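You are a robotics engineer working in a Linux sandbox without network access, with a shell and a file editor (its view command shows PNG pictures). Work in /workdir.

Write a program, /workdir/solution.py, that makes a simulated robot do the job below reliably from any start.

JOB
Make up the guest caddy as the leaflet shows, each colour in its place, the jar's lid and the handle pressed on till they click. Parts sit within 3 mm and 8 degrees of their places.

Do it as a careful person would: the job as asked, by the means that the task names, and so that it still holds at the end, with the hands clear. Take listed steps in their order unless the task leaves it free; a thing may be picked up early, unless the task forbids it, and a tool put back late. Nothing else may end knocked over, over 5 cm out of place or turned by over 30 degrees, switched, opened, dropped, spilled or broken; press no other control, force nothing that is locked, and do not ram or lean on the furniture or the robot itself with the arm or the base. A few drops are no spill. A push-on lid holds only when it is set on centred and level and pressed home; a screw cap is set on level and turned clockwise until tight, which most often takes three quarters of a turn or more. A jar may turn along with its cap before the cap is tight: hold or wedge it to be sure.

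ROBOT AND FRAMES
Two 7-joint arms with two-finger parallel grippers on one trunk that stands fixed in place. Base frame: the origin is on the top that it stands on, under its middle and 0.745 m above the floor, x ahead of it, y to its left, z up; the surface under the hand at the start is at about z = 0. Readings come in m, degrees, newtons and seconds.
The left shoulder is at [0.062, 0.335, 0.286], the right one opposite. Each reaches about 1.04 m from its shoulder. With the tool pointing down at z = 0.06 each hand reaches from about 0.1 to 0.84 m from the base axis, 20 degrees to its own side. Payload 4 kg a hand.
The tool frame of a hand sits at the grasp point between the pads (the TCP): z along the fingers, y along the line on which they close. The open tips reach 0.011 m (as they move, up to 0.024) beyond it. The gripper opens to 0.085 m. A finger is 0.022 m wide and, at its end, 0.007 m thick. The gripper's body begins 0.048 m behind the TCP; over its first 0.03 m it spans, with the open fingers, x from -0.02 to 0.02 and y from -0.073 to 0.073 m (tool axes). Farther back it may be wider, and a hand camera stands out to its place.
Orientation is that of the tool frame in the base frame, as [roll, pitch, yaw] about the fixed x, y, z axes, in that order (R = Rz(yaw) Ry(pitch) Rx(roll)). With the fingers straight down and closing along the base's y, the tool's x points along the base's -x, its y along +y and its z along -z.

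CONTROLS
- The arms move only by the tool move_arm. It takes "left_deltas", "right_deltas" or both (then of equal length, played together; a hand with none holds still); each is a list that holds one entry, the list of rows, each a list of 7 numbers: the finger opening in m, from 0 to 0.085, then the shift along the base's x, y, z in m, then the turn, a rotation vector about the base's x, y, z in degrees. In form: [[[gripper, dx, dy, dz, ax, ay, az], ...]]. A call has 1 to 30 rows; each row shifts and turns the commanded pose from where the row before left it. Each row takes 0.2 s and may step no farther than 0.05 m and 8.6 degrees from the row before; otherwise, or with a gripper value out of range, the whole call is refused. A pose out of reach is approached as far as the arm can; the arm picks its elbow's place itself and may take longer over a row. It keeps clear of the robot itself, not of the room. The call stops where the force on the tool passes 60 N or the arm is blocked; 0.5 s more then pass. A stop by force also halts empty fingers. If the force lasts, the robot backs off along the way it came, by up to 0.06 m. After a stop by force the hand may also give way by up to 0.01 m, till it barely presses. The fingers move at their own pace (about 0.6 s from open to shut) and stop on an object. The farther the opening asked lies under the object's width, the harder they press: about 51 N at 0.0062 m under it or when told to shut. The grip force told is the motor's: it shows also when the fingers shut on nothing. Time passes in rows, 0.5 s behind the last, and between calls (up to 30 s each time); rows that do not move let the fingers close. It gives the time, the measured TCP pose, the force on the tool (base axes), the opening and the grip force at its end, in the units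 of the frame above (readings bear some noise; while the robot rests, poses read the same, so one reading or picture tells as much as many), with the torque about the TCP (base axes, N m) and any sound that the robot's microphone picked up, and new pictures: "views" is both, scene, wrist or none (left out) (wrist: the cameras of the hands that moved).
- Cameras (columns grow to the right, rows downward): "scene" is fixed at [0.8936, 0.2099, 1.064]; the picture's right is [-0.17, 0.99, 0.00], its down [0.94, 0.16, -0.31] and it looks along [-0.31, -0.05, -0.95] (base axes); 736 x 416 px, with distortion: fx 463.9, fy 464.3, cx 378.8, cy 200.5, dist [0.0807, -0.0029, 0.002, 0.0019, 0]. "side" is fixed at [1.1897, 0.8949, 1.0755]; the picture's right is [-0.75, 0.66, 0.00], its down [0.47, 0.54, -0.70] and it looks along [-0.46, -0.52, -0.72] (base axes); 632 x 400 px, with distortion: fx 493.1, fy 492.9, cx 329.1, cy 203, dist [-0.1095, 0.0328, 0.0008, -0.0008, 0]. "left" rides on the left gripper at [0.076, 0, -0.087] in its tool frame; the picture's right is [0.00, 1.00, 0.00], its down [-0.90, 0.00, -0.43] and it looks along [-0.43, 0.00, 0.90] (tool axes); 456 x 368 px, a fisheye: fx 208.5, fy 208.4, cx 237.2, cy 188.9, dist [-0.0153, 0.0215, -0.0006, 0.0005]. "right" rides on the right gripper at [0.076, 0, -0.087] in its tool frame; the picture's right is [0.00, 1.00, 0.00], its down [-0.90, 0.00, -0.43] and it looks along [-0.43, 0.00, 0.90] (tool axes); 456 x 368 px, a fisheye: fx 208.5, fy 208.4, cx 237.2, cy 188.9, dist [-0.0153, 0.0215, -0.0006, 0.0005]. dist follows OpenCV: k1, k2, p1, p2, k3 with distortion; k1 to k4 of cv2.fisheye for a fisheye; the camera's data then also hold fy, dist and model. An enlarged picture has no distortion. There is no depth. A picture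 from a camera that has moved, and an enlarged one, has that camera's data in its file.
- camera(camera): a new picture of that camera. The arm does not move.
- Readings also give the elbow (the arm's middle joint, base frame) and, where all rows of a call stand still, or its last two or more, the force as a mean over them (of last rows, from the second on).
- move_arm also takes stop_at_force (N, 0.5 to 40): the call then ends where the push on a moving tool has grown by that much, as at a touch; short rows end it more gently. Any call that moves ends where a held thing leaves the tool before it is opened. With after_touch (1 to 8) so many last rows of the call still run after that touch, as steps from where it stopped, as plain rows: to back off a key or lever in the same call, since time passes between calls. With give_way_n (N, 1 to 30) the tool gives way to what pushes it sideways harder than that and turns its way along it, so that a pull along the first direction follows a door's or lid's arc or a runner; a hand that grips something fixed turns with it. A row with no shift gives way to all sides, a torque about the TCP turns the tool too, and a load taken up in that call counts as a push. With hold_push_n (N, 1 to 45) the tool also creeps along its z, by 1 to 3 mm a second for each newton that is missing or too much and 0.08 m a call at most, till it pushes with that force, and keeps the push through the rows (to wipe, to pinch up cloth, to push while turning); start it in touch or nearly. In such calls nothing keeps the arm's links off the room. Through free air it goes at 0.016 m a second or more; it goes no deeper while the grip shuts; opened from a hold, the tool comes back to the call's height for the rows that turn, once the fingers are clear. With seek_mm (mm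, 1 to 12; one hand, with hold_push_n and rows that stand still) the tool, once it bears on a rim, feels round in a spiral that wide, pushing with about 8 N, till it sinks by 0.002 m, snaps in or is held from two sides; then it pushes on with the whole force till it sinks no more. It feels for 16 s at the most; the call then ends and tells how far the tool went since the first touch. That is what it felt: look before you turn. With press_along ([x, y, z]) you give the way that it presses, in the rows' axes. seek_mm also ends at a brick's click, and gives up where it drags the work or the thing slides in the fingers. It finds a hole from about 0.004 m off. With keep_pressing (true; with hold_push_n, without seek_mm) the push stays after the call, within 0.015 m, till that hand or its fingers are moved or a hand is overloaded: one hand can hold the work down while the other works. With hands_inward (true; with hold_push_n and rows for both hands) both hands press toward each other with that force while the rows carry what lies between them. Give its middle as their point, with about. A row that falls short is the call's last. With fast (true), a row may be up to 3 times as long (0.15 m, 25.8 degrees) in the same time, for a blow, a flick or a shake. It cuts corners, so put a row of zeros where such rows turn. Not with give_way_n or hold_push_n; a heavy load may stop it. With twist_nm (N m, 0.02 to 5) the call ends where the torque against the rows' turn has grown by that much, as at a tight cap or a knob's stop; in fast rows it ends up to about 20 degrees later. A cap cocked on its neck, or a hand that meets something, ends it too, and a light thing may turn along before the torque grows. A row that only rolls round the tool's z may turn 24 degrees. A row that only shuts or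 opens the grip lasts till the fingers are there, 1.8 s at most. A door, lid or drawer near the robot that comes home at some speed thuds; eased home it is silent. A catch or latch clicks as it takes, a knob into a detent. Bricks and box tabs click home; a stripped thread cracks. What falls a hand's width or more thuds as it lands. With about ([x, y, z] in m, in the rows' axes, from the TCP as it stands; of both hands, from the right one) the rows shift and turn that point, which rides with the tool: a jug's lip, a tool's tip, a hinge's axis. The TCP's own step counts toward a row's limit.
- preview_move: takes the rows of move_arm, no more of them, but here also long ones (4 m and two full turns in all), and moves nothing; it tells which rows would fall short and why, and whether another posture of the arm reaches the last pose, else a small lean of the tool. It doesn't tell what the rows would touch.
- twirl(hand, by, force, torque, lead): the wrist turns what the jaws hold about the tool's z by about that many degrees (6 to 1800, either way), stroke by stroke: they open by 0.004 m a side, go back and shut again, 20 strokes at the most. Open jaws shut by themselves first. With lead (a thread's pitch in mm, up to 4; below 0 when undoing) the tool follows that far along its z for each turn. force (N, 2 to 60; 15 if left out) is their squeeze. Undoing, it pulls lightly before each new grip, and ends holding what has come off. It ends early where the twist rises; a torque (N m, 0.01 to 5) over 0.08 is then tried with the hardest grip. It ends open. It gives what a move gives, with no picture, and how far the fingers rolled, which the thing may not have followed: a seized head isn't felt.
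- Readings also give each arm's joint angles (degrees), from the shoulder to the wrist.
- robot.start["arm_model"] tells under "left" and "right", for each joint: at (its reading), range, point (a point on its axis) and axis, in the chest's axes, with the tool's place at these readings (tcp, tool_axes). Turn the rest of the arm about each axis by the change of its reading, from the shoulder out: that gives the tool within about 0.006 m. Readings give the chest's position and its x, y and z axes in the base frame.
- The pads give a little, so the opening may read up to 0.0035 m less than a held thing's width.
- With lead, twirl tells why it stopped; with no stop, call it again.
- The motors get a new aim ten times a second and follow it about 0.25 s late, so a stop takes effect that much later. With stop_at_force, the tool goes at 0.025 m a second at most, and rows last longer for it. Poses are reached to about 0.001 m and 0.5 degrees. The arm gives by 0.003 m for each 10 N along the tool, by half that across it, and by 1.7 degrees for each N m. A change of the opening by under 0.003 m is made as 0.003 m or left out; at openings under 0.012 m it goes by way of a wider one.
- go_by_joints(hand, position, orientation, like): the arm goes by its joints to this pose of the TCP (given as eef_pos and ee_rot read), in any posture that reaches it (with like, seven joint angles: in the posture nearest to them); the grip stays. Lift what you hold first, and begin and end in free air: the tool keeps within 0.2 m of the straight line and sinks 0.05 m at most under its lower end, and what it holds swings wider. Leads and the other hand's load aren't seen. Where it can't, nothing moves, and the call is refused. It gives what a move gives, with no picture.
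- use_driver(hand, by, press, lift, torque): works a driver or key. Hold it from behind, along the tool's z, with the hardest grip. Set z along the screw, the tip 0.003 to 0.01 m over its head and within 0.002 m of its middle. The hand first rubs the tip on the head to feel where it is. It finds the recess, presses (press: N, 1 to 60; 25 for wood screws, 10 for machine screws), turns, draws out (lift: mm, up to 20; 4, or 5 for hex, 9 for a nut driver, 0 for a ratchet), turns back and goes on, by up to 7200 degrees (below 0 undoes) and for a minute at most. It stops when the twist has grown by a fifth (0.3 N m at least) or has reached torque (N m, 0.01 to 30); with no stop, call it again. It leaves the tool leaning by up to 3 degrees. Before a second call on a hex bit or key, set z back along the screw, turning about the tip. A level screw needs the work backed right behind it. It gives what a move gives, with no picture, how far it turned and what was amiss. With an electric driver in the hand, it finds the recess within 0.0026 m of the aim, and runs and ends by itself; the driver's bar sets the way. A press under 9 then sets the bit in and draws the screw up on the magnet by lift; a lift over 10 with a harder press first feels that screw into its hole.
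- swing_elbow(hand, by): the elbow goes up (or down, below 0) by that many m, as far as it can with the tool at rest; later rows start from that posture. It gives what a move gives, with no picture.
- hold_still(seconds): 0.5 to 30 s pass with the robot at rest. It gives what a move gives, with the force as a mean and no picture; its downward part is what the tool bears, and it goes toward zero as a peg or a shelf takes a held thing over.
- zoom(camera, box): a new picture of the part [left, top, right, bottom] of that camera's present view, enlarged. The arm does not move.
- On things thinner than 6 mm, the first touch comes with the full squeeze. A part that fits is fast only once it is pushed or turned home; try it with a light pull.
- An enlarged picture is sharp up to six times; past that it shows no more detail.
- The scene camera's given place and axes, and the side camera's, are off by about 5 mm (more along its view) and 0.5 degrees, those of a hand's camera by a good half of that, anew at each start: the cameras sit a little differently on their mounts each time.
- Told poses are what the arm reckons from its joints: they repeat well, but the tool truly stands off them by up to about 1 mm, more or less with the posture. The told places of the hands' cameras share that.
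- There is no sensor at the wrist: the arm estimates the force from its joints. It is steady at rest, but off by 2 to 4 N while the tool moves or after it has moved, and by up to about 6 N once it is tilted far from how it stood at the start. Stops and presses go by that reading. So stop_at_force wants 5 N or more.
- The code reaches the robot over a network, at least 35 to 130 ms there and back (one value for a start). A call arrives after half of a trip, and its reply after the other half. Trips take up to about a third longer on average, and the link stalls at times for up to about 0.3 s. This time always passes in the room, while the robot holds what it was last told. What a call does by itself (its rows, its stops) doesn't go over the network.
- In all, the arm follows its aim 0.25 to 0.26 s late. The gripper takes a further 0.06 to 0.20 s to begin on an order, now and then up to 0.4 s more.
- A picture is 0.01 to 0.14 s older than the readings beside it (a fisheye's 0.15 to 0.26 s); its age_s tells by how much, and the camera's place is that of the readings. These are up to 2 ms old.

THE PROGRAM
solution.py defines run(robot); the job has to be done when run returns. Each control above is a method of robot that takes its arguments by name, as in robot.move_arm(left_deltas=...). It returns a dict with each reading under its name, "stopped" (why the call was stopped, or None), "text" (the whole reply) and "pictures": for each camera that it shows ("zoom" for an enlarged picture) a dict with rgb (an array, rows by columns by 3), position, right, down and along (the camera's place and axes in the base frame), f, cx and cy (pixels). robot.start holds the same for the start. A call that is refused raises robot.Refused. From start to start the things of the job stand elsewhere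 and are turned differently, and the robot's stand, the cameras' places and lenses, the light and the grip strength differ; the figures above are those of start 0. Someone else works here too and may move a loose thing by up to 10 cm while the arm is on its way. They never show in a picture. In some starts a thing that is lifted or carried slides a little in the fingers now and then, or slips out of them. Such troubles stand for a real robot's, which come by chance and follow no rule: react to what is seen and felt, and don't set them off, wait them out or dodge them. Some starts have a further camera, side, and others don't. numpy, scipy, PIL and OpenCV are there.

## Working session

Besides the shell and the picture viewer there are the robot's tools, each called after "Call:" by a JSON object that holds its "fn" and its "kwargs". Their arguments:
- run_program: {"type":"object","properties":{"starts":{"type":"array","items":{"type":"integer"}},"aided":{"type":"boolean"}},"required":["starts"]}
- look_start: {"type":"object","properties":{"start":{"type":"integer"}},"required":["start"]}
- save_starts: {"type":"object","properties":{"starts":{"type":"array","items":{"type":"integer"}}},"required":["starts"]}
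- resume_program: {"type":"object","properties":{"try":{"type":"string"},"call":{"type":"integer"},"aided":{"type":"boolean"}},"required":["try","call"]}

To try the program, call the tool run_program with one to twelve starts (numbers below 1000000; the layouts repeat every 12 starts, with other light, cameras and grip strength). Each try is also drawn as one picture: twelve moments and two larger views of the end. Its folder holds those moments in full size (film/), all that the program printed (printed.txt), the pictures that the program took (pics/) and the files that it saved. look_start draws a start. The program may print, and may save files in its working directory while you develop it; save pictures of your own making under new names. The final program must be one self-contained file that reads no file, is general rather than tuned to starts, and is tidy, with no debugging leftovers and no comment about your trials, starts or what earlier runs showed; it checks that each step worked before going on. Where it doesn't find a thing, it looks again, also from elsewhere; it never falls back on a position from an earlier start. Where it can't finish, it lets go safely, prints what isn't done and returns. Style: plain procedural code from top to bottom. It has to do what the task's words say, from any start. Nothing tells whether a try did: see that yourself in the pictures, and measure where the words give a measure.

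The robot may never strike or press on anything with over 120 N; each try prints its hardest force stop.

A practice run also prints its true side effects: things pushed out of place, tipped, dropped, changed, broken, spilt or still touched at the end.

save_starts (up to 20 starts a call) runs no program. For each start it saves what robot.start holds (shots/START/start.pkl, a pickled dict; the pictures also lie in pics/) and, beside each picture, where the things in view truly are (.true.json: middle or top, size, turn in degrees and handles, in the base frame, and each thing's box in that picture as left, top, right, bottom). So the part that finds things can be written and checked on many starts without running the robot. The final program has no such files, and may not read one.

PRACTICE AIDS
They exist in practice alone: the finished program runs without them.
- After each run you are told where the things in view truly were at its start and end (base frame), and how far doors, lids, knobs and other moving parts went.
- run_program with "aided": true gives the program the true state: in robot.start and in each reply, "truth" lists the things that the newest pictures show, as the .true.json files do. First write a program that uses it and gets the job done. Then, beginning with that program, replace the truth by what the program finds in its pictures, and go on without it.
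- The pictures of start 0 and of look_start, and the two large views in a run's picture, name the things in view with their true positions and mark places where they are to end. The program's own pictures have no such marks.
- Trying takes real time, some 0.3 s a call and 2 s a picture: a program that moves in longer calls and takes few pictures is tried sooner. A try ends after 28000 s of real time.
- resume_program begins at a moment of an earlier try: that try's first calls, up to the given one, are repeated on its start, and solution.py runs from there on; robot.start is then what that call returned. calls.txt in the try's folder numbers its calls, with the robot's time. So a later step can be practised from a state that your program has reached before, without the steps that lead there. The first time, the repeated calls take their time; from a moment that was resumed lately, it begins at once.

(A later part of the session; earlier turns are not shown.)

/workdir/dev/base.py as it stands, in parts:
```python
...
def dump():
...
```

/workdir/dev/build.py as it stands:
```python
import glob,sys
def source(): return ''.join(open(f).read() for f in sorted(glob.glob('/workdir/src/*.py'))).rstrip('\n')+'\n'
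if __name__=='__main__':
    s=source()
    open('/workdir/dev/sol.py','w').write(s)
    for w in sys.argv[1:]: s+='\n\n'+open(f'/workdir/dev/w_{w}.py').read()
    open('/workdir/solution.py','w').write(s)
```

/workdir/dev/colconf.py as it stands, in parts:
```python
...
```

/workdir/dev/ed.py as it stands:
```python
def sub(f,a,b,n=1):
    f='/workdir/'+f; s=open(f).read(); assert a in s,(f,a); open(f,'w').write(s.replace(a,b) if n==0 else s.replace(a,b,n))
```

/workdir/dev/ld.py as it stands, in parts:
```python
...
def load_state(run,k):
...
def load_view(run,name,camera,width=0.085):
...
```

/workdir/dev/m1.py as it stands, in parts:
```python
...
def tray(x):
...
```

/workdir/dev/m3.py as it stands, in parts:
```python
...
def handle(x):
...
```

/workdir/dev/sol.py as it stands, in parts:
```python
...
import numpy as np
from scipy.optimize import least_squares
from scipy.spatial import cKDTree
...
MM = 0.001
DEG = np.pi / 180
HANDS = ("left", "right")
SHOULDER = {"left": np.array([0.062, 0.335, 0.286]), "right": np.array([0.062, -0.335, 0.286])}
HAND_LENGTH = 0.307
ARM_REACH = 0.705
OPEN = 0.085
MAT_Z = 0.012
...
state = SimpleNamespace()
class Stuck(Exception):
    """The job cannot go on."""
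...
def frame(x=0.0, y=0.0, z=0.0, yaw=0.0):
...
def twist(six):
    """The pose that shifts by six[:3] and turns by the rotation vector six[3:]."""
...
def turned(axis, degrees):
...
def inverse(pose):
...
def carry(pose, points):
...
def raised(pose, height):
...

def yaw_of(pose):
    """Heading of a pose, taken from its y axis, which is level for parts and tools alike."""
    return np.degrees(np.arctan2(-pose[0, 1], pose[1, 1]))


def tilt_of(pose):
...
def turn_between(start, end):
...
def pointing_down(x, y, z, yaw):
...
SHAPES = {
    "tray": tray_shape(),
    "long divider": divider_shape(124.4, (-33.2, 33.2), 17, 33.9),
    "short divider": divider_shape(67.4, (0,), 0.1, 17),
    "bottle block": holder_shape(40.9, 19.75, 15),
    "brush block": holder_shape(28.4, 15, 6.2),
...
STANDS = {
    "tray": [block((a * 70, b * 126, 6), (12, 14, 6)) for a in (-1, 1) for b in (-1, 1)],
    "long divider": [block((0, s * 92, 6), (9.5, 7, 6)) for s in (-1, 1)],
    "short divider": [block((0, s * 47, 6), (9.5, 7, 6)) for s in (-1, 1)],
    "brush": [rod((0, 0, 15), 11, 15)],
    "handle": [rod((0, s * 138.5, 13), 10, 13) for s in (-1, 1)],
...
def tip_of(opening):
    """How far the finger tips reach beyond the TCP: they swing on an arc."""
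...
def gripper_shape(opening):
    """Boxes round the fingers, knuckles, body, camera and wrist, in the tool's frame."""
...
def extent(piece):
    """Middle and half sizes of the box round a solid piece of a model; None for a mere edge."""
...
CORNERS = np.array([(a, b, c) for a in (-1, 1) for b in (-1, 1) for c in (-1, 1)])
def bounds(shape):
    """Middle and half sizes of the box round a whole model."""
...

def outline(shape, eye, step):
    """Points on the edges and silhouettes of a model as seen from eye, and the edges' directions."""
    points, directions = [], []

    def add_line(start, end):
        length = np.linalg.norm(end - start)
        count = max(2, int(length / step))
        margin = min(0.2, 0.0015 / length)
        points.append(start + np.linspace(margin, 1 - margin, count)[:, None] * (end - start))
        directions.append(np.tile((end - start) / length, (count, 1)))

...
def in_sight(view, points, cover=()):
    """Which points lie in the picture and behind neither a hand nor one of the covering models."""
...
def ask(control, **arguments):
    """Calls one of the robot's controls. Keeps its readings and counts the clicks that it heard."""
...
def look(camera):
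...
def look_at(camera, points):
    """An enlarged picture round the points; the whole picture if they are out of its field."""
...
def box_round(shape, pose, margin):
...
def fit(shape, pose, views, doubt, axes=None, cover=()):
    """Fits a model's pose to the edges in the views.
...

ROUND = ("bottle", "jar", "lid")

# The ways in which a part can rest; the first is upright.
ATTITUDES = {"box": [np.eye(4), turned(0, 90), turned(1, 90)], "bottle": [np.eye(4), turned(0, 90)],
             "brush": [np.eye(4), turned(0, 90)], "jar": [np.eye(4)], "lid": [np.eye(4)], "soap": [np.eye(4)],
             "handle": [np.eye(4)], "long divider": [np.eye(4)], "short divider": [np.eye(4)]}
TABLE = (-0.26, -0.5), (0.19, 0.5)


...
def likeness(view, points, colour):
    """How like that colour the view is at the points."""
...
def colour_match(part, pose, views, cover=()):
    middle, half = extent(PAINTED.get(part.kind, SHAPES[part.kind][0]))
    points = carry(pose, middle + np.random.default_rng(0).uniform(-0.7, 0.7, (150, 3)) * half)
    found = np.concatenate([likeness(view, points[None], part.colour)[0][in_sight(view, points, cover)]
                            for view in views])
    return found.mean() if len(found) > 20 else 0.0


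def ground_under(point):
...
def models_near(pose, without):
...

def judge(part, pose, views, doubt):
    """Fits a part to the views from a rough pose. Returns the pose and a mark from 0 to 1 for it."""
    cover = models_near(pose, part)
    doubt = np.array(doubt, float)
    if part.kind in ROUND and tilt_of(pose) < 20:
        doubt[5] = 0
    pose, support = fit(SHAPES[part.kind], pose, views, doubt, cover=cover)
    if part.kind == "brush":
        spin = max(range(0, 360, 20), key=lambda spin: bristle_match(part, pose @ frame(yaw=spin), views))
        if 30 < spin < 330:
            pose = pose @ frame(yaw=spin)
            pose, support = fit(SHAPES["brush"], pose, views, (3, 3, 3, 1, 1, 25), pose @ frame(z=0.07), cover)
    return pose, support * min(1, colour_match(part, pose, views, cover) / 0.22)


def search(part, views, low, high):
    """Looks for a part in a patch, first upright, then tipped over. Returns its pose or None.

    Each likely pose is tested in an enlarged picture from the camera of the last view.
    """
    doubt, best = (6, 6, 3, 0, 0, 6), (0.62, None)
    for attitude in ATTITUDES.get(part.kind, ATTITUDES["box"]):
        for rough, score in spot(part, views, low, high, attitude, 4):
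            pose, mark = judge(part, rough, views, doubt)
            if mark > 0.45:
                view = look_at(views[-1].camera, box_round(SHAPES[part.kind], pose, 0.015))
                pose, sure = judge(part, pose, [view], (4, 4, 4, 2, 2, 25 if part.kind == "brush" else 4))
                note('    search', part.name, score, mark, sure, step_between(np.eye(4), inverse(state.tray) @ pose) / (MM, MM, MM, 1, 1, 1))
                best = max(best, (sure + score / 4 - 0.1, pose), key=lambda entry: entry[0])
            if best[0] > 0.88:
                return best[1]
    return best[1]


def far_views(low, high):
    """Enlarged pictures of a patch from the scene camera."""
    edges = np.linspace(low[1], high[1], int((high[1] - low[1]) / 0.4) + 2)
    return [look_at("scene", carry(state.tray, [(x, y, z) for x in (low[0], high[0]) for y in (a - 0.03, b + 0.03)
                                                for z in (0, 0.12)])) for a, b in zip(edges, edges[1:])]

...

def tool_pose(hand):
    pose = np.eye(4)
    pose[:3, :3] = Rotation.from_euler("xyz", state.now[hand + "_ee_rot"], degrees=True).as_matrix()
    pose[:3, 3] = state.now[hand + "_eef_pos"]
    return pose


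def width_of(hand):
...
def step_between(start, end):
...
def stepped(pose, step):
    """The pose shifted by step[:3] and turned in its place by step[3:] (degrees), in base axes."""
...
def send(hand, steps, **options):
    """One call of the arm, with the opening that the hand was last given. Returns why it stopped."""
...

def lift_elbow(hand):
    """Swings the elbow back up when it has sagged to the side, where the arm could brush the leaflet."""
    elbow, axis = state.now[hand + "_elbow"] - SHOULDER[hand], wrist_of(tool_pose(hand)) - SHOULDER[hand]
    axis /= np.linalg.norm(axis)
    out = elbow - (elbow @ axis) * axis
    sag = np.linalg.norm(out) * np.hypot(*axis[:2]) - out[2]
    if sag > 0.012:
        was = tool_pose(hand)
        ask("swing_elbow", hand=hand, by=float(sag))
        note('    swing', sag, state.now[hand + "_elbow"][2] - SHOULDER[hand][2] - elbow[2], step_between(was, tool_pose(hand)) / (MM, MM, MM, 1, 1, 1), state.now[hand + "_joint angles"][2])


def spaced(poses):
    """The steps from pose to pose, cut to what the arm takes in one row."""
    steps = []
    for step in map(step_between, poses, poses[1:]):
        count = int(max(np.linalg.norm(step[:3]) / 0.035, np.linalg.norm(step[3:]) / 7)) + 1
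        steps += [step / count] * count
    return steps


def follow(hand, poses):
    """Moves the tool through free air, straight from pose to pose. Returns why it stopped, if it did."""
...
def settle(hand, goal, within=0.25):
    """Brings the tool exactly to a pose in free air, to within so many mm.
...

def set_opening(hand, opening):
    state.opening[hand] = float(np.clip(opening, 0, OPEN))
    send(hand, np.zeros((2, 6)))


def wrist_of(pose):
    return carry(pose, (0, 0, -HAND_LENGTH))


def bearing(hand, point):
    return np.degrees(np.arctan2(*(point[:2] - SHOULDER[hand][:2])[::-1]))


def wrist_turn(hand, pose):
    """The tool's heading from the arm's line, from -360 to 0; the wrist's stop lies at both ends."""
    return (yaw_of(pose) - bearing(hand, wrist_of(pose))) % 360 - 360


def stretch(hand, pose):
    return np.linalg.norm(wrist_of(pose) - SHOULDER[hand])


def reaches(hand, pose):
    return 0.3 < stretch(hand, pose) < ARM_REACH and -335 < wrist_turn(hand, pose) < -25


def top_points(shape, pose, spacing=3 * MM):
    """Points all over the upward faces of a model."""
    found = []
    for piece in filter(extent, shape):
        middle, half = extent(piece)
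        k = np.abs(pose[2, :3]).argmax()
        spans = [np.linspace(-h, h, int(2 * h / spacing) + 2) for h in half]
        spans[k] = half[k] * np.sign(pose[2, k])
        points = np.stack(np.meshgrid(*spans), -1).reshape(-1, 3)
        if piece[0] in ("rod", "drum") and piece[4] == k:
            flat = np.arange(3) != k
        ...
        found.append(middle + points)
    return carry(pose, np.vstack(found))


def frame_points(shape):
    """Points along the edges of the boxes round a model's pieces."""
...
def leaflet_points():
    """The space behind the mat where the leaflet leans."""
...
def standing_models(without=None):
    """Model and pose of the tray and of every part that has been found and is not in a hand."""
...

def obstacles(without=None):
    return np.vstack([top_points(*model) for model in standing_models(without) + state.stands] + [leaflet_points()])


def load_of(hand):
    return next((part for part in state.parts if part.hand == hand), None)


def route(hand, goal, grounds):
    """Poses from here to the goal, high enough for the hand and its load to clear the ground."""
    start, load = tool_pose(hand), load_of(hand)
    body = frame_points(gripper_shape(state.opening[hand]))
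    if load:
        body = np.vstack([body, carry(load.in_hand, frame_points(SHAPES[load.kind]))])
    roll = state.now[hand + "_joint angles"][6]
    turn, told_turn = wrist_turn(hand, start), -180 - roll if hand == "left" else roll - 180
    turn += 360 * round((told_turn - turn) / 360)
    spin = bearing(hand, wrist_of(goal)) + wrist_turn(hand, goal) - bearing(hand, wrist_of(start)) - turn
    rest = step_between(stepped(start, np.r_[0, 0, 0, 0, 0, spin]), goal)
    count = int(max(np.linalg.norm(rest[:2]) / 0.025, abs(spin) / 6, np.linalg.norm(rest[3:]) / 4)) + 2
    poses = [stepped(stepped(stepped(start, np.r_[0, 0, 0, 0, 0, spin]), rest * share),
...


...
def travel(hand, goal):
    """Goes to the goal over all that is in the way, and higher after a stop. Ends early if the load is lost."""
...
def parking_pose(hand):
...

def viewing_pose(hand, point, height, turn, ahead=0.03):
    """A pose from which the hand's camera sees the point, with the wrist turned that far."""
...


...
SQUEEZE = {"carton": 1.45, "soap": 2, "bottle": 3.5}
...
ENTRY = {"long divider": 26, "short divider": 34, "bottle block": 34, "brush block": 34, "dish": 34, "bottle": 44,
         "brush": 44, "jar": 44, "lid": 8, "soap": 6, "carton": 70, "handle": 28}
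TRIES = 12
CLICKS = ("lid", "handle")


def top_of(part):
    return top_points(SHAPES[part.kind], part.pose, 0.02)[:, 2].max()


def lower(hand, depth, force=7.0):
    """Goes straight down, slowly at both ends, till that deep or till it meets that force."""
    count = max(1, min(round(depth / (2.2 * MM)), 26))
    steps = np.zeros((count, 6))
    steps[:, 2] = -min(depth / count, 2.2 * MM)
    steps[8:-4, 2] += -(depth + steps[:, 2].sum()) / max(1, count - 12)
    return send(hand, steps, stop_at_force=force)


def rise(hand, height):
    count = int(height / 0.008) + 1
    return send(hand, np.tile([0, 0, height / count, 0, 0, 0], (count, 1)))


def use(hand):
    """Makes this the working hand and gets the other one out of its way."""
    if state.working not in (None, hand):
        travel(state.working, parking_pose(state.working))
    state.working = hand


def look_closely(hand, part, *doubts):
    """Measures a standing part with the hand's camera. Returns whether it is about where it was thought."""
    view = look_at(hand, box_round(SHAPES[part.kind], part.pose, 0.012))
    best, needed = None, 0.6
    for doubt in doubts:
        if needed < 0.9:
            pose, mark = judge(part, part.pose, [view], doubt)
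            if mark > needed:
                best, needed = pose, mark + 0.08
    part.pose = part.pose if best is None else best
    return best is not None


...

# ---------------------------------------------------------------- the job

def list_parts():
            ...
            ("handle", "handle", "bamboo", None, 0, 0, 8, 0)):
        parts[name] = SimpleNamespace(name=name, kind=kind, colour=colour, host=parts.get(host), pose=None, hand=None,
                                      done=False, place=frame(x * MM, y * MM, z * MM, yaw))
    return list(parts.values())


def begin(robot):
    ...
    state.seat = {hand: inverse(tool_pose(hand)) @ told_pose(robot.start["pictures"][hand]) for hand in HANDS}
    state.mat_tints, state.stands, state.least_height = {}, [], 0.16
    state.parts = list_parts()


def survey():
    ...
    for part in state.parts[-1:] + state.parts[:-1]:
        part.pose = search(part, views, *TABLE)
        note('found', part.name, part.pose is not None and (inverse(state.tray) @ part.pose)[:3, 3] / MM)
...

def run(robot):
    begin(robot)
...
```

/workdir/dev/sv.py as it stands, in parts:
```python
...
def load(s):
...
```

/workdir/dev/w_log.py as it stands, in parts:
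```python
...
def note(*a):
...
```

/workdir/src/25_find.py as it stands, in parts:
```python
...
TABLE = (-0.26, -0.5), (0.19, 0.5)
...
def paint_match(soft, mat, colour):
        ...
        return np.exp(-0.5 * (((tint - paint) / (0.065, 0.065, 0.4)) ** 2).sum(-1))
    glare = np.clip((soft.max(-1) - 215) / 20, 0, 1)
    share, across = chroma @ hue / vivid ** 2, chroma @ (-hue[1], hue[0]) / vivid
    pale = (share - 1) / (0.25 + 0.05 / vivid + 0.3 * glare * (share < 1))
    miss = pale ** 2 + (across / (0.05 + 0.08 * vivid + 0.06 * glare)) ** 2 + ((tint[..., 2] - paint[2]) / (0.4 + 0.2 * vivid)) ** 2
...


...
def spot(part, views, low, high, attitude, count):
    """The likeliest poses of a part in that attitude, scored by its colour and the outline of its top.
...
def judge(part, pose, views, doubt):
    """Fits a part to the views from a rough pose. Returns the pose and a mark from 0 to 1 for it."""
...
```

```bash
cd /workdir/dev; python3 - <<'E'
from ed import sub
sub('src/25_find.py','np.clip((soft.max(-1) - 215) / 20, 0, 1)','np.clip((soft.max(-1) - 232) / 10, 0, 1)')
sub('src/25_find.py','(0.25 + 0.05 / vivid + 0.3 * glare','(0.25 + 0.03 / vivid + 0.25 * glare')
E
python3 build.py; python3 colstat.py; python3 colconf.py; cat > t_survey.py <<'E'
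from ld import *
import os
cv2.setNumThreads(1)
for run in sys.argv[1:]:
    d='../runs/'+run; P=load_state(run,0); t0=time.time()
    tiles=[f for f in sorted(glob.glob(d+'/pics/*zoom.json')) if json.load(open(f))['position'][2]>.8][2:5]
    V=[load_view(run,os.path.basename(f)[:-5],'scene') for f in tiles]
    true={n:p.pose for n,p in P.items()}
    if true['teal toothbrush'] is None: true['teal toothbrush']=state.tray@frame(-.121,.346)
    for p in P.values(): p.pose=None
    out=[]
    for p in state.parts[-1:]+state.parts[:-1]:
        if true[p.name] is None or tilt_of(true[p.name])>20: continue
        twins=[true[q.name] for q in state.parts if (q.kind,q.colour)==(p.kind,p.colour) and q.pose is None and true[q.name] is not None]
        C=spot(p,V,*TABLE,np.eye(4),4)
        k=[i for i,(r,s) in enumerate(C) if min(np.linalg.norm((r-T)[:2,3]) for T in twins)<.008]
        if not k: out.append(f'{p.name}: MISS')
        else:
            q,m=judge(p,C[k[0]][0],V,(6,6,3,0,0,6))
            if k[0]>0 or m<.7: out.append(f'{p.name}: rank {k[0]} {C[k[0]][1]:.2f} mark {m:.2f}')
        p.pose=true[p.name]
    print(run,round(time.time()-t0),out,flush=True)
E
(python3 t_survey.py 019_start{12,13,14,15,16,17} 015_start{1,2,4} > o1.txt &  python3 t_survey.py 019_start{18,19,20,21,22,23} 015_start{5,6,9} > o2.txt; wait); cat o1.txt o2.txt
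```

```text
true      min 5% 50% | others with 95% > .15
pine [0.29 0.59 0.84] {'bamboo': 0.74, 'yellow': 0.45, 'orange': 0.51}
bamboo [0.45 0.72 0.88] {'pine': 0.64, 'yellow': 0.53, 'orange': 0.81}
brown [0.27 0.3  0.47] {}
slate [0.51 0.65 0.8 ] {'speckled': 0.37}
white [0.31 0.66 0.88] {'speckled': 0.82}
lavender [0.46 0.72 0.96] {'pink': 0.34}
green [0.3  0.41 0.56] {'white': 0.2, 'speckled': 0.2}
yellow [0.23 0.24 0.48] {'pine': 0.2, 'bamboo': 0.18, 'orange': 0.16}
blue [0.44 0.45 0.56] {'white': 0.23, 'speckled': 0.24}
pink [0.37 0.5  0.65] {'white': 0.21, 'lavender': 0.17, 'speckled': 0.18}
teal [0.12 0.13 0.35] {'white': 0.47, 'speckled': 0.35}
red [0.22 0.26 0.43] {'white': 0.46, 'speckled': 0.39}
orange [0.55 0.65 0.83] {'pine': 0.36, 'bamboo': 0.79, 'yellow': 0.39}
speckled [0.49 0.56 0.79] {'slate': 0.28, 'white': 0.8}
mat {'pine': 0.0, 'bamboo': 0.0, 'brown': 0.0, 'slate': 0.16, 'white': 0.06, 'lavender': 0.0, 'green': 0.0, 'yellow': 0.0, 'blue': 0.0, 'pink': 0.0, 'teal': 0.0, 'red': 0.0, 'orange': 0.0, 'speckled': 0.22}
019_start12 27 []
019_start13 27 []
019_start14 27 []
019_start15 29 []
019_start16 30 []
019_start17 30 []
015_start1 32 []
015_start2 30 []
015_start4 30 []
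019_start18 27 []
019_start19 27 []
019_start20 28 []
019_start21 28 []
019_start22 29 []
019_start23 31 []
015_start5 32 []
015_start6 31 []
015_start9 28 []
```

```bash
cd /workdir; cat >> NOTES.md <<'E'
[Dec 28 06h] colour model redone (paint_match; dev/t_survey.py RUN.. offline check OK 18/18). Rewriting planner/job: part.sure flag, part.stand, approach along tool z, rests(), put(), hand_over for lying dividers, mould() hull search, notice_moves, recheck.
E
cd dev; python3 - <<'E'
from ed import sub
def cut(s,a,b,new):
    i=s.index(a); j=s.index(b,i+1) if b else len(s); return s[:i]+new+s[j:]
# ---- shapes
sub('src/10_shapes.py','''def yaw_of(pose):''','''def backed(pose, distance):
    return pose @ frame(z=-distance)


def yaw_of(pose):''')
sub('src/10_shapes.py','HAND_LENGTH = 0.307\n','UPPER_ARM, FOREARM, HAND_LENGTH = 0.421, 0.314, 0.307\n')
sub('src/10_shapes.py','count = max(2, int(length / step))','count = max(min(6, int(length / (0.9 * MM)) + 1), int(length / step))')
sub('src/10_shapes.py','''def outline(shape, eye, step):''','''def middle_of(part):
    return carry(part.pose, bounds(SHAPES[part.kind])[0])


def outline(shape, eye, step):''')

# ---- finding
s=open('/workdir/src/25_find.py').read()
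s=cut(s,'ATTITUDES = {','TABLE =','''ATTITUDES = {"box": [np.eye(4), turned(0, 90), turned(1, 90)],
             **dict.fromkeys(("bottle", "brush", "jar"), [np.eye(4), turned(0, 90)]),
             **dict.fromkeys(("long divider", "short divider", "handle"), [np.eye(4), turned(1, 90)]),
             **dict.fromkeys(("lid", "soap"), [np.eye(4)])}
''')
s=s.replace('''    found = np.concatenate([likeness(view, points[None], part.colour)[0][in_sight''','''    cover = [*cover, (SHAPES["brush"][2:], pose)] if part.kind == "brush" else cover
    found = np.concatenate([likeness(view, points[None], part.colour)[0][in_sight''')
s=s.replace('views, cover) / 0.22)','views, cover) / 0.19)')
s=s.replace('''def judge(part, pose, views, doubt):
    """Fits a part to the views from a rough pose. Returns the pose and a mark from 0 to 1 for it."""''','''def judge(part, pose, views, doubt):
    """Fits a part to the views from a rough pose. Returns a mark from 0 to 1 and the pose."""''')
s=s.replace('return pose, support * min(1, colour_match(part, pose, views, cover) / 0.19)','return support * min(1, colour_match(part, pose, views, cover) / 0.19), pose')
s=cut(s,'def search(','def far_views(','''def best_of(findings):
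    return max(findings, key=lambda finding: finding[0], default=(0.0, None))


def examine(part, pose, camera, *doubts):
    """Measures a part in an enlarged picture, with the wider doubts if need be. Returns a mark and the pose."""
    view, best = look_at(camera, box_round(SHAPES[part.kind], pose, 0.014)), (0.0, pose)
    for doubt in doubts:
        if best[0] < SURE:
            found = judge(part, pose, [view], doubt)
            best = found if found[0] > best[0] + 0.08 else best
    return best


def search(part, views, low, high, attitudes=None):
    """Looks for a part in a patch, first upright, then tipped over. Returns a mark and the likeliest pose.

    Each likely pose is tested in an enlarged picture from the camera of the last view.
    """
    best = (0.0, None)
    for attitude in attitudes or ATTITUDES.get(part.kind, ATTITUDES["box"]):
        for rough, score in spot(part, views, low, high, attitude, 4):
            mark, pose = judge(part, rough, views, (6, 6, 3, 0, 0, 6))
            if mark > 0.45:
                mark, pose = examine(part, pose, views[-1].camera, (4, 4, 4, 2, 2, 25 if part.kind == "brush" else 4))
                note('    search', part.name, score, mark, step_between(np.eye(4), inverse(state.tray) @ pose) / (MM, MM, MM, 1, 1, 1))
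            best = best_of([best, (mark + min(score, 0.5) / 4 - 0.1, pose)])
            if best[0] > SURE:
                return best
    return best


def inside(shape, pose, points):
    """Which of the points lie within a model's solid pieces."""
    local, within = carry(inverse(pose), points), np.zeros(len(points), bool)
    for piece in filter(extent, shape):
        away = np.abs(local - extent(piece)[0]) / extent(piece)[1]
        slim = np.linalg.norm(np.delete(away, piece[4], 1), axis=1) < 1 if piece[0] in ("rod", "drum") else True
        within |= (away < 1).all(1) & slim
    return within


def mould(part, views, point):
    """Rough poses of a part that lies any way near a point: those in which it fills the space that has its colour."""
    shape, cell, chance = SHAPES[part.kind], 0.004, np.random.default_rng(0)
    middle, half = bounds(shape)
    low = np.r_[point[:2] - 0.07 - half.max(), -2 * cell]
    size = (np.array([2 * (point[0] - low[0])] * 2 + [0.17]) / cell).astype(int)
    cells = low + cell * np.indices(size).reshape(3, -1).T
    cover = models_near(frame(*point), part)
    sights = [in_sight(view, cells, cover) for view in views]
    colours = [likeness(view, cells.reshape(size[0], -1, 3), part.colour).ravel() for view in views]
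    space = ((np.array(sights) * colours).sum(0) + 0.05) / (np.sum(sights, 0) + 0.5)
    solid = np.any([inside(*model, cells) for model in cover if model[1] is not (part.host and part.host.pose)], 0)
    space[solid | (cells[:, 2] < ground_under(point) - 0.009)] = -0.2

    cloud = middle + chance.uniform(-1, 1, (30000, 3)) * (half + 0.009)
    filled = inside(shape, np.eye(4), cloud)
    gap = cKDTree(cloud[filled]).query(cloud)[0]
    probes = np.vstack([cloud[filled][:90], cloud[(gap > 0.005) & (gap < 0.009)][:60]]) - middle
    weights = np.r_[np.full(90, 1 / 90), np.full(60, -0.7 / 60)]

    def fill(places, turns):
        where = (np.einsum("nij,pj->npi", turns.as_matrix(), probes) + places[:, None] - low) / cell
        return map_coordinates(space.reshape(size), np.moveaxis(where, 2, 0), order=1) @ weights

    odds = np.maximum(space, 0) ** 4
    places, turns = cells[chance.choice(len(cells), 20000, p=odds / odds.sum())], Rotation.random(20000, 0)
    order = np.argsort(-fill(places, turns))[:60]
    for spread in 0.85 ** np.arange(16):
        jolt = chance.normal(0, spread, (60, 50, 6)) * chance.uniform(0, 1, (60, 50, 6)) * np.repeat([0.015, 0.5], 3)
        jolt[:, 0] = 0
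        jolt, order = jolt.reshape(-1, 6), np.repeat(order, 50)
        places, turns = places[order] + jolt[:, :3], turns[order] * Rotation.from_rotvec(jolt[:, 3:] * half.min() ** 0.5 / np.roll(half, 1) ** 0.25 / np.roll(half, 2) ** 0.25)
        scores = fill(places, turns)
        order = scores.reshape(60, 50).argmax(1) + 50 * np.arange(60)
    poses = []
    for k in order[np.argsort(-scores[order])]:
        pose = twist(np.r_[places[k], turns[k].as_rotvec()]) @ frame(*-middle)
        corners = box_round(shape, pose, 0)
        if all(cKDTree(box_round(shape, other, 0)).query(corners)[0].max() > 0.016 for other in poses):
            poses.append(pose)
    return poses[:5]


''')
s=s.replace('ROUND = ("bottle", "jar", "lid")\n','ROUND = ("bottle", "jar", "lid")\n\n# Marks from which a fit counts as a sighting, and as beyond doubt.\nSEEN, SURE = 0.6, 0.82\n')
open('/workdir/src/25_find.py','w').write(s)
sub('src/10_shapes.py','from scipy.optimize','from scipy.ndimage import map_coordinates\nfrom scipy.optimize')

# ---- motion
s=open('/workdir/src/30_motion.py').read()
s=cut(s,'def lift_elbow(','def spaced(','''def wrist_of(pose):
    return carry(pose, (0, 0, -HAND_LENGTH))


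def high_elbow(hand, pose):
    """The highest place that the elbow can have with the tool at that pose."""
    axis = wrist_of(pose) - SHOULDER[hand]
    length = np.linalg.norm(axis)
    axis, along = axis / length, (UPPER_ARM ** 2 - FOREARM ** 2 + length ** 2) / (2 * length)
    up = np.array([0, 0, 1]) - axis[2] * axis
    return SHOULDER[hand] + along * axis + np.sqrt(max(UPPER_ARM ** 2 - along ** 2, 0)) * up / np.linalg.norm(up)


def lift_elbow(hand):
    """Swings the elbow back up when it has sagged to the side, where the arm could brush the leaflet."""
    elbow, axis = state.now[hand + "_elbow"] - SHOULDER[hand], wrist_of(tool_pose(hand)) - SHOULDER[hand]
    axis /= np.linalg.norm(axis)
    out = elbow - (elbow @ axis) * axis
    sag = np.linalg.norm(out) * np.hypot(*axis[:2]) - out[2]
    if sag > 0.012:
        ask("swing_elbow", hand=hand, by=float(sag))


''')
s=cut(s,'''def set_opening(''','def bearing(','''def creep(hand, shift, force):
    """Goes by that shift, slowly at both ends, or till it meets that force. Returns why it stopped, if it did."""
    depth = np.linalg.norm(shift)
    shares = np.ones(int(np.clip(depth / (2.2 * MM), 1, 26)))
    shares[8:-4] += max(0, depth / (2.2 * MM) - len(shares)) / max(1, len(shares) - 12)
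    return send(hand, np.outer(shares / shares.sum(), np.r_[shift, 0, 0, 0]), stop_at_force=force)


def draw(hand, shift):
    """Goes by that shift at an easy pace, as out of a hole."""
    count = int(np.linalg.norm(shift) / 0.008) + 1
    return send(hand, np.tile(np.r_[shift, 0, 0, 0] / count, (count, 1)))


def pause(hand):
    send(hand, np.zeros((2, 6)))


def set_opening(hand, opening):
    state.opening[hand] = float(np.clip(opening, 0, OPEN))
    pause(hand)


''')
s=cut(s,'def reaches(','def top_points(','''def reaches(hand, pose):
    """Whether the arm gets there with its elbow up and its wrist's joints clear of their stops."""
    if not (0.3 < stretch(hand, pose) < ARM_REACH and -340 < wrist_turn(hand, pose) < -20):
        return False
    x, y, z = (wrist_of(pose) - high_elbow(hand, pose)) @ pose[:3, :3] / FOREARM
    return -0.38 < z < 0.97 and abs(np.arctan2(y, x)) < 160 * DEG


''')
s=cut(s,'def obstacles(','def route(','''def load_of(hand):
    return next((part for part in state.parts if part.hand == hand), None)


def obstacles(without=None):
    """Points on top of all that the working hand has to keep clear of, the other hand with a load included."""
    models = standing_models(without) + [(STANDS["tray"], state.tray)]
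    models += [(STANDS[part.kind], part.stand) for part in state.parts if part.stand is not None]
    for part in state.parts:
        if part.hand not in (None, state.working):
            models.append((gripper_shape(part.width), tool_pose(part.hand)))
            models += [(SHAPES[part.kind], part.pose)] * (part is not without)
    return np.vstack([top_points(*model) for model in models] + [leaflet_points()])


''')
s=s.replace('''    if load:
        body = np.vstack([body, carry(load.in_hand, frame_points(SHAPES[load.kind]))])
''','''    if load:
        carried = carry(load.in_hand, frame_points(SHAPES[load.kind]))
        body = np.vstack([body, carried, carried - SLIDE * start[2, :3]])
''')
s=s.replace('''high enough for the hand and its load to clear the ground."""''','''high enough for the hand and its load, which may slide, to clear the ground."""''')
s=s.replace('''def tool_pose(hand):''','''SLIDE = 0.016
UP = np.array([0.0, 0.0, 1.0])


def tool_pose(hand):''',1)
s=s.replace('up = np.array([0, 0, 1]) - axis[2] * axis','up = UP - axis[2] * axis')
s=s.replace('''        send(hand, np.zeros((2, 6)))
        views.append''','''        pause(hand)
        views.append''')
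s=s.replace('''def viewing_pose(''','''def use(hand):
    """Makes this the working hand and gets the other one out of its way, unless that holds a part out to it."""
    if state.working not in (None, hand) and not load_of(state.working):
        travel(state.working, parking_pose(state.working))
    state.working = hand


def viewing_pose(''')
open('/workdir/src/30_motion.py','w').write(s)
E
cat > /workdir/src/40_plan.py <<'E'


# ---------------------------------------------------------------- choosing a grasp

# Headings of the jaws in a part's frame: closing along its x, along its y, or any way.
ALONG_X, ALONG_Y, ANY_WAY = (90, 270), (0, 180), range(0, 360, 15)

# Ways to take a part from its top, the better first: the headings of the jaws, the width between
# them, and where the finger tips' middle lies: y and z (mm).
GRIPS = {
    "long divider": [(ALONG_X, 6, y, 13) for y in (0, -15, 15, -52, 52)],
    "short divider": [(ALONG_X, 6, s * y, z) for y, z in ((19, 13), (28, 13), (45, 20)) for s in (-1, 1)],
    "bottle block": [(ALONG_X, 58, 0, 35.5), (ALONG_Y, 82, 0, 35.5)],
    "brush block": [(ALONG_X, 58, 0, 35.5), (ALONG_Y, 57, 0, 35.5)],
    "dish": [(ALONG_Y, 82, 0, 35.5), (ALONG_X, 58, 0, 35.5)],
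    "bottle": [(ANY_WAY, 27, 0, 47), (ANY_WAY, 22, 0, 68)],
    "brush": [(ALONG_Y, 9.2, 0, 106)],
    "jar": [(ANY_WAY, 56, 0, 36), (ANY_WAY, 56, 0, 45)],
    "lid": [(ANY_WAY, 55, 0, 2.5)],
    "soap": [(ALONG_X, 40, 0, 9.5), (ALONG_Y, 62, 0, 9.5)],
    "carton": [(ALONG_X, 55, 0, 50), (ALONG_X, 55, 0, 57), (ALONG_Y, 40, 0, 55)],
    "handle": [(ALONG_X, 18, 0, 115)],
}


def symmetries(kind):
    return [frame(yaw=yaw) for yaw in range(0, 360, 15 if kind in ROUND else 360 if kind == "brush" else 180)]


def grasps(part, lean):
    """The tool's poses in the part's frame, leaning by that much to either side, each with its width and rank.

    The tool leans about the jaws' line, but about the bar on the handle. A leaning tool takes a brush by its shaft.
    """
    by_shaft = part.kind == "brush" and lean > 0
    for rank, (headings, width, y, z) in enumerate([(ANY_WAY, 10, 0, 80)] if by_shaft else GRIPS[part.kind]):
        for heading in headings:
            for side in {lean, -lean}:
                tips = frame(0, y * MM, z * MM, heading) @ turned(1, 180) @ turned(0 if part.kind == "handle" else 1, side)
                yield backed(tips, tip_of(width * MM) + by_shaft * 0.008 * np.sin(lean * DEG)), width * MM, rank


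def clearance(tool, width, opening, points):
    """The least gap between the points and the room that the hand sweeps on its way to that pose.

    A gap ahead of the hand counts fourfold, as the way in is watched by force.
    """
    near = np.linalg.norm(points[:, :2] - tool[:2, 3], axis=1) < 0.13 + 0.3 * np.hypot(*tool[:2, 2])
    local = carry(inverse(tool), points[near]) - (0, 0, tip_of(width) - tip_of(opening))
    least = 0.01
    for _, middle, half in gripper_shape(opening):
        gap = np.abs(local - middle) - half
        gap[:, 2] = 4 * (local[:, 2] - middle[2] - half[2])
        corners = carry(tool, middle + CORNERS * half + (0, 0, tip_of(width) - tip_of(opening)))
        least = min(least, gap.max(1).min(initial=1), 4 * (corners[:, 2].min() - ground_under(corners.mean(0))))
    return least


def ease(hand, tool, width, opening, points):
    """How well the hand can work at a pose: above 0 if it can, and higher with room and reach to spare."""
    if tool[2, 2] > -0.6 or not (reaches(hand, tool) and reaches(hand, raised(tool, 0.06))):
        return -1.0
    gap = clearance(tool, width, opening, points) / MM
    if gap < 0.3:
        return gap - 1.3
    strain = max(0, stretch(hand, tool) - 0.6) * 10 + max(0, abs(wrist_turn(hand, tool) + 180) - 110) / 60
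    return 3 + min(gap, 5) - strain - abs(wrist_turn(hand, tool) + 180) / 1000


def release_opening(width):
    return float(np.clip(width + 5 * MM, 0.013, OPEN))


def ways_to_take(part, pose, choices, hands):
    """Those of the grasps with which one of the hands can take the part at that pose."""
    points, ways = obstacles(part), []
    for hand in hands:
        for grasp, width, rank in choices:
            for opening in (min(OPEN, width + 13 * MM), min(OPEN, width + 6 * MM)):
                taking = ease(hand, pose @ grasp, width, opening, points)
                if taking > 0:
                    ways.append(SimpleNamespace(part=part, pose=pose, hand=hand, grasp=grasp, width=width, rank=rank,
                                                opening=opening, taking=taking + 150 * (opening - width)))
    return ways


def best_plan(ways, goals, purpose):
    """The best pair of a way to take a part and a goal to put it at, or None."""
    points, best, known = ways and obstacles(ways[0].part), None, {}
    for way in ways:
        for goal in goals:
            tool = goal @ way.grasp
            key = (way.hand, way.width, *np.rint(tool[:3].ravel() * 5000).astype(int))
            if key not in known:
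                known[key] = ease(way.hand, tool, way.width, release_opening(way.width), points)
            merit = min(way.taking, known[key] + 2) + 0.3 * (way.taking + known[key]) - way.rank
            merit += (way.hand == state.working) / 2 - np.linalg.norm(turn_between(way.pose, goal)) / 150
            if known[key] > 0 and (not best or merit > best.merit):
                best = SimpleNamespace(**vars(way), goal=goal, merit=merit, purpose=purpose)
    return best


def goal_of(part):
    """Where a part is to be, given where the thing that takes it is."""
    if not part.host:
        return state.tray @ part.place
    return (part.host.pose if part.host.done else goal_of(part.host)) @ part.place


def direct_plan(part, pose, hands=HANDS, lean=0):
    ways = ways_to_take(part, pose, list(grasps(part, lean)), hands)
    return best_plan(ways, [goal_of(part) @ turn for turn in symmetries(part.kind)], "place")


def free_spots(part):
    """Upright poses for the part on the mat with room round them, the best first and well apart."""
    near = cKDTree(obstacles(part)[:, :2])
    x, y = np.meshgrid(np.arange(-0.11, 0.13, 0.02), np.arange(-0.38, 0.39, 0.02))
    half = bounds(SHAPES[part.kind])[1]
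    footprint = np.stack(np.meshgrid(np.linspace(-1, 1, 5), np.linspace(-1, 1, 11), 0), -1).reshape(-1, 3) * half
    spots = []
    for yaw in (0,) if part.kind in ROUND else (0, 90, 45, 135):
        points = np.c_[x.ravel(), y.ravel(), 0 * x.ravel()][:, None] + carry(frame(yaw=yaw), footprint)
        on_mat = (np.abs(points[..., :2] - (0.005, 0)) < (0.143, 0.404)).all(2)
        in_tray = (np.abs(points[..., :2]) < (0.08, 0.14)).all(2)
        room = near.query(carry(state.tray, points)[..., :2])[0].min(1) * (on_mat & ~in_tray).all(1)
        spots += [(min(r, 0.04) - 0.03 * np.hypot(a, b), a, b, yaw) for r, a, b in zip(room, x.flat, y.flat) if r > 0.01]
    chosen = []
    for _, a, b, yaw in sorted(spots, reverse=True):
        if all(np.hypot(a - other[0], b - other[1]) > 0.035 or yaw != other[3] for other in chosen):
            chosen.append((a, b, 0, yaw))
    return [state.tray @ frame(*spot_) for spot_ in chosen]


def rests(part):
    """Poses in which the part can be left standing: in its own stand, or free on the mat if it stands by itself."""
    return [part.stand] * (part.stand is not None) + ([] if part.kind in ("brush", "handle") else free_spots(part))


def ferry_plan(part, hands=HANDS):
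    """A way to stand the part upright where a hand can take it from to its place."""
    places = [rest for rest in rests(part) if np.linalg.norm((rest - part.pose)[:3, 3]) > 0.01 or tilt_of(part.pose) > 10]
    for lean in (0, 15, 30, 45):
        ways = sorted(ways_to_take(part, part.pose, list(grasps(part, lean)), hands), key=lambda way: way.rank - way.taking)
        within = [rest for rest in places if any(stretch(way.hand, raised(rest, 0.1) @ turned(1, 180)) < 0.85 for way in ways)]
        for rest in within[:60]:
            spins = symmetries("bottle" if part.kind == "brush" else part.kind)
            plan = best_plan(ways[:40], [rest @ turn for turn in spins], "rest")
            if plan and plan.merit > 5 and direct_plan(part, plan.goal):
                return plan
    return None


def offering_pose(hand):
    """Where a hand holds a part out to the other one: level, its fingers toward it, its camera ahead."""
    side = np.sign(SHOULDER[hand][1])
    return pointing_down(0.46, -0.03 * side, 0.37, 180) @ turned(0, 90 * side)


def offer_plan(part):
    """A way to take a divider that lies flat by its edges, so that the other hand can then take it by its faces."""
    if "divider" not in part.kind:
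        return None
    ways, end = [], bounds(SHAPES[part.kind])[1][1]
    for hand in HANDS:
        choices = []
        for yaw in (0, 180):
            for rank, (depth, along) in enumerate((d, y) for d in (0.009, 0.0018) for y in (0.8, 0.67, 0.55)):
                tips = frame(yaw=yaw + 90) @ frame(along * end, 0, 0.017)
                tips[:3, :3] = tips[:3, :3] @ offering_pose(hand)[:3, :3]
                choices.append((backed(tips, tip_of(0.034) - depth), 0.034, rank / 3))
        ways += ways_to_take(part, part.pose, choices, [hand])
    best = max(ways, key=lambda way: way.taking - way.rank, default=None)
    return best and SimpleNamespace(**vars(best), merit=best.taking, purpose="offer")


def own_plan(part):
    """The next move with the part itself toward its place, the simplest first."""
    plan = direct_plan(part, part.pose)
    for lean in (15, 30, 45) * (part.kind == "handle"):
        plan = plan or direct_plan(part, part.pose, lean=lean)
    return plan or ferry_plan(part) or offer_plan(part) or direct_plan(part, part.pose, lean=45)


def clearing_plan(part):
    """A neighbour that stands in the way of taking the part, and a way to stand it elsewhere."""
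    loose = [other for other in state.parts if other is not part and other.pose is not None and not other.done]
    for other in sorted(loose, key=lambda other: np.linalg.norm(middle_of(other) - middle_of(part)))[:4]:
        pose, other.pose = other.pose, None
        helps = own_plan(part)
        other.pose = pose
        plan = helps and ferry_plan(other)
        if plan:
            return plan
    return None
E
cat > /workdir/src/45_look.py <<'E'


# ---------------------------------------------------------------- keeping track of the parts

def look_closely(part, *doubts):
    """Measures a part with the working hand's camera. Returns whether it is about where it was thought."""
    mark, pose = examine(part, part.pose, state.working, *doubts)
    part.pose, part.sure = (pose, True) if mark > SEEN else (part.pose, False)
    return part.sure


def view_from_above(point, radius, turn, ahead):
    """Takes the working hand over a point and gives its camera's view of what lies round it."""
    hand = state.working
    state.opening[hand] = OPEN
    travel(hand, viewing_pose(hand, point, 0.12 + 0.7 * radius, turn, ahead))
    pause(hand)
    return look_at(hand, np.r_[point[:2], 0.04] + CORNERS * (radius, radius, 0.02))


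def look_round(part, point):
    """Searches for the part near a point: from above, and unless it plainly stands there, from three sides.

    Returns a mark and the likeliest pose.
    """
    distance = {hand: np.linalg.norm(point - SHOULDER[hand]) - 0.15 * (hand == state.working) for hand in HANDS}
    use(min(HANDS, key=distance.get))
    hand, middle = state.working, carry(inverse(state.tray), point)[:2]
    turn = np.clip(wrist_turn(hand, tool_pose(hand)), -320, -40)
    view = view_from_above(point, 0.13, turn, 0.045)
    guesses = [pose for pose in (part.stand, goal_of(part)) if pose is not None]
    best = best_of(examine(part, pose, hand, (4, 4, 4, 3, 3, 20 if part.kind == "brush" else 4))
                   for pose in guesses if np.linalg.norm(pose[:2, 3] - point[:2]) < 0.05)
    if best[0] < SURE:
        best = best_of([best, search(part, [view], middle - 0.13, middle + 0.13)])
    if best[0] > SURE and tilt_of(best[1]) < 10:
        return best
    shape, findings = SHAPES[part.kind], []
    centre = frame(*bounds(shape)[0])
    point = point if best[0] < SEEN or np.linalg.norm((best[1] @ centre)[:2, 3] - point[:2]) < 0.04 else ((best[1] @ centre)[:3, 3] + point) / 2
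    turns = sorted((-60, -180, -300), reverse=turn > -180)
    views = [view_from_above(point, 0.06 + bounds(shape)[1].max(), turn, -0.015) for turn in turns]
    dump('round', part, views, point, best)
    for rough in mould(part, views, point) + [best[1]] * (best[0] > 0.4):
        mark, pose = judge(part, rough, views, (7, 7, 9, 12, 12, 12))
        flips = [pose @ centre @ turned(axis, 180) @ inverse(centre) for axis in range(3)] * (mark > 0.45)
        findings += [judge(part, flip, views, (3, 3, 3, 4, 4, 4)) for flip in [pose] + flips]
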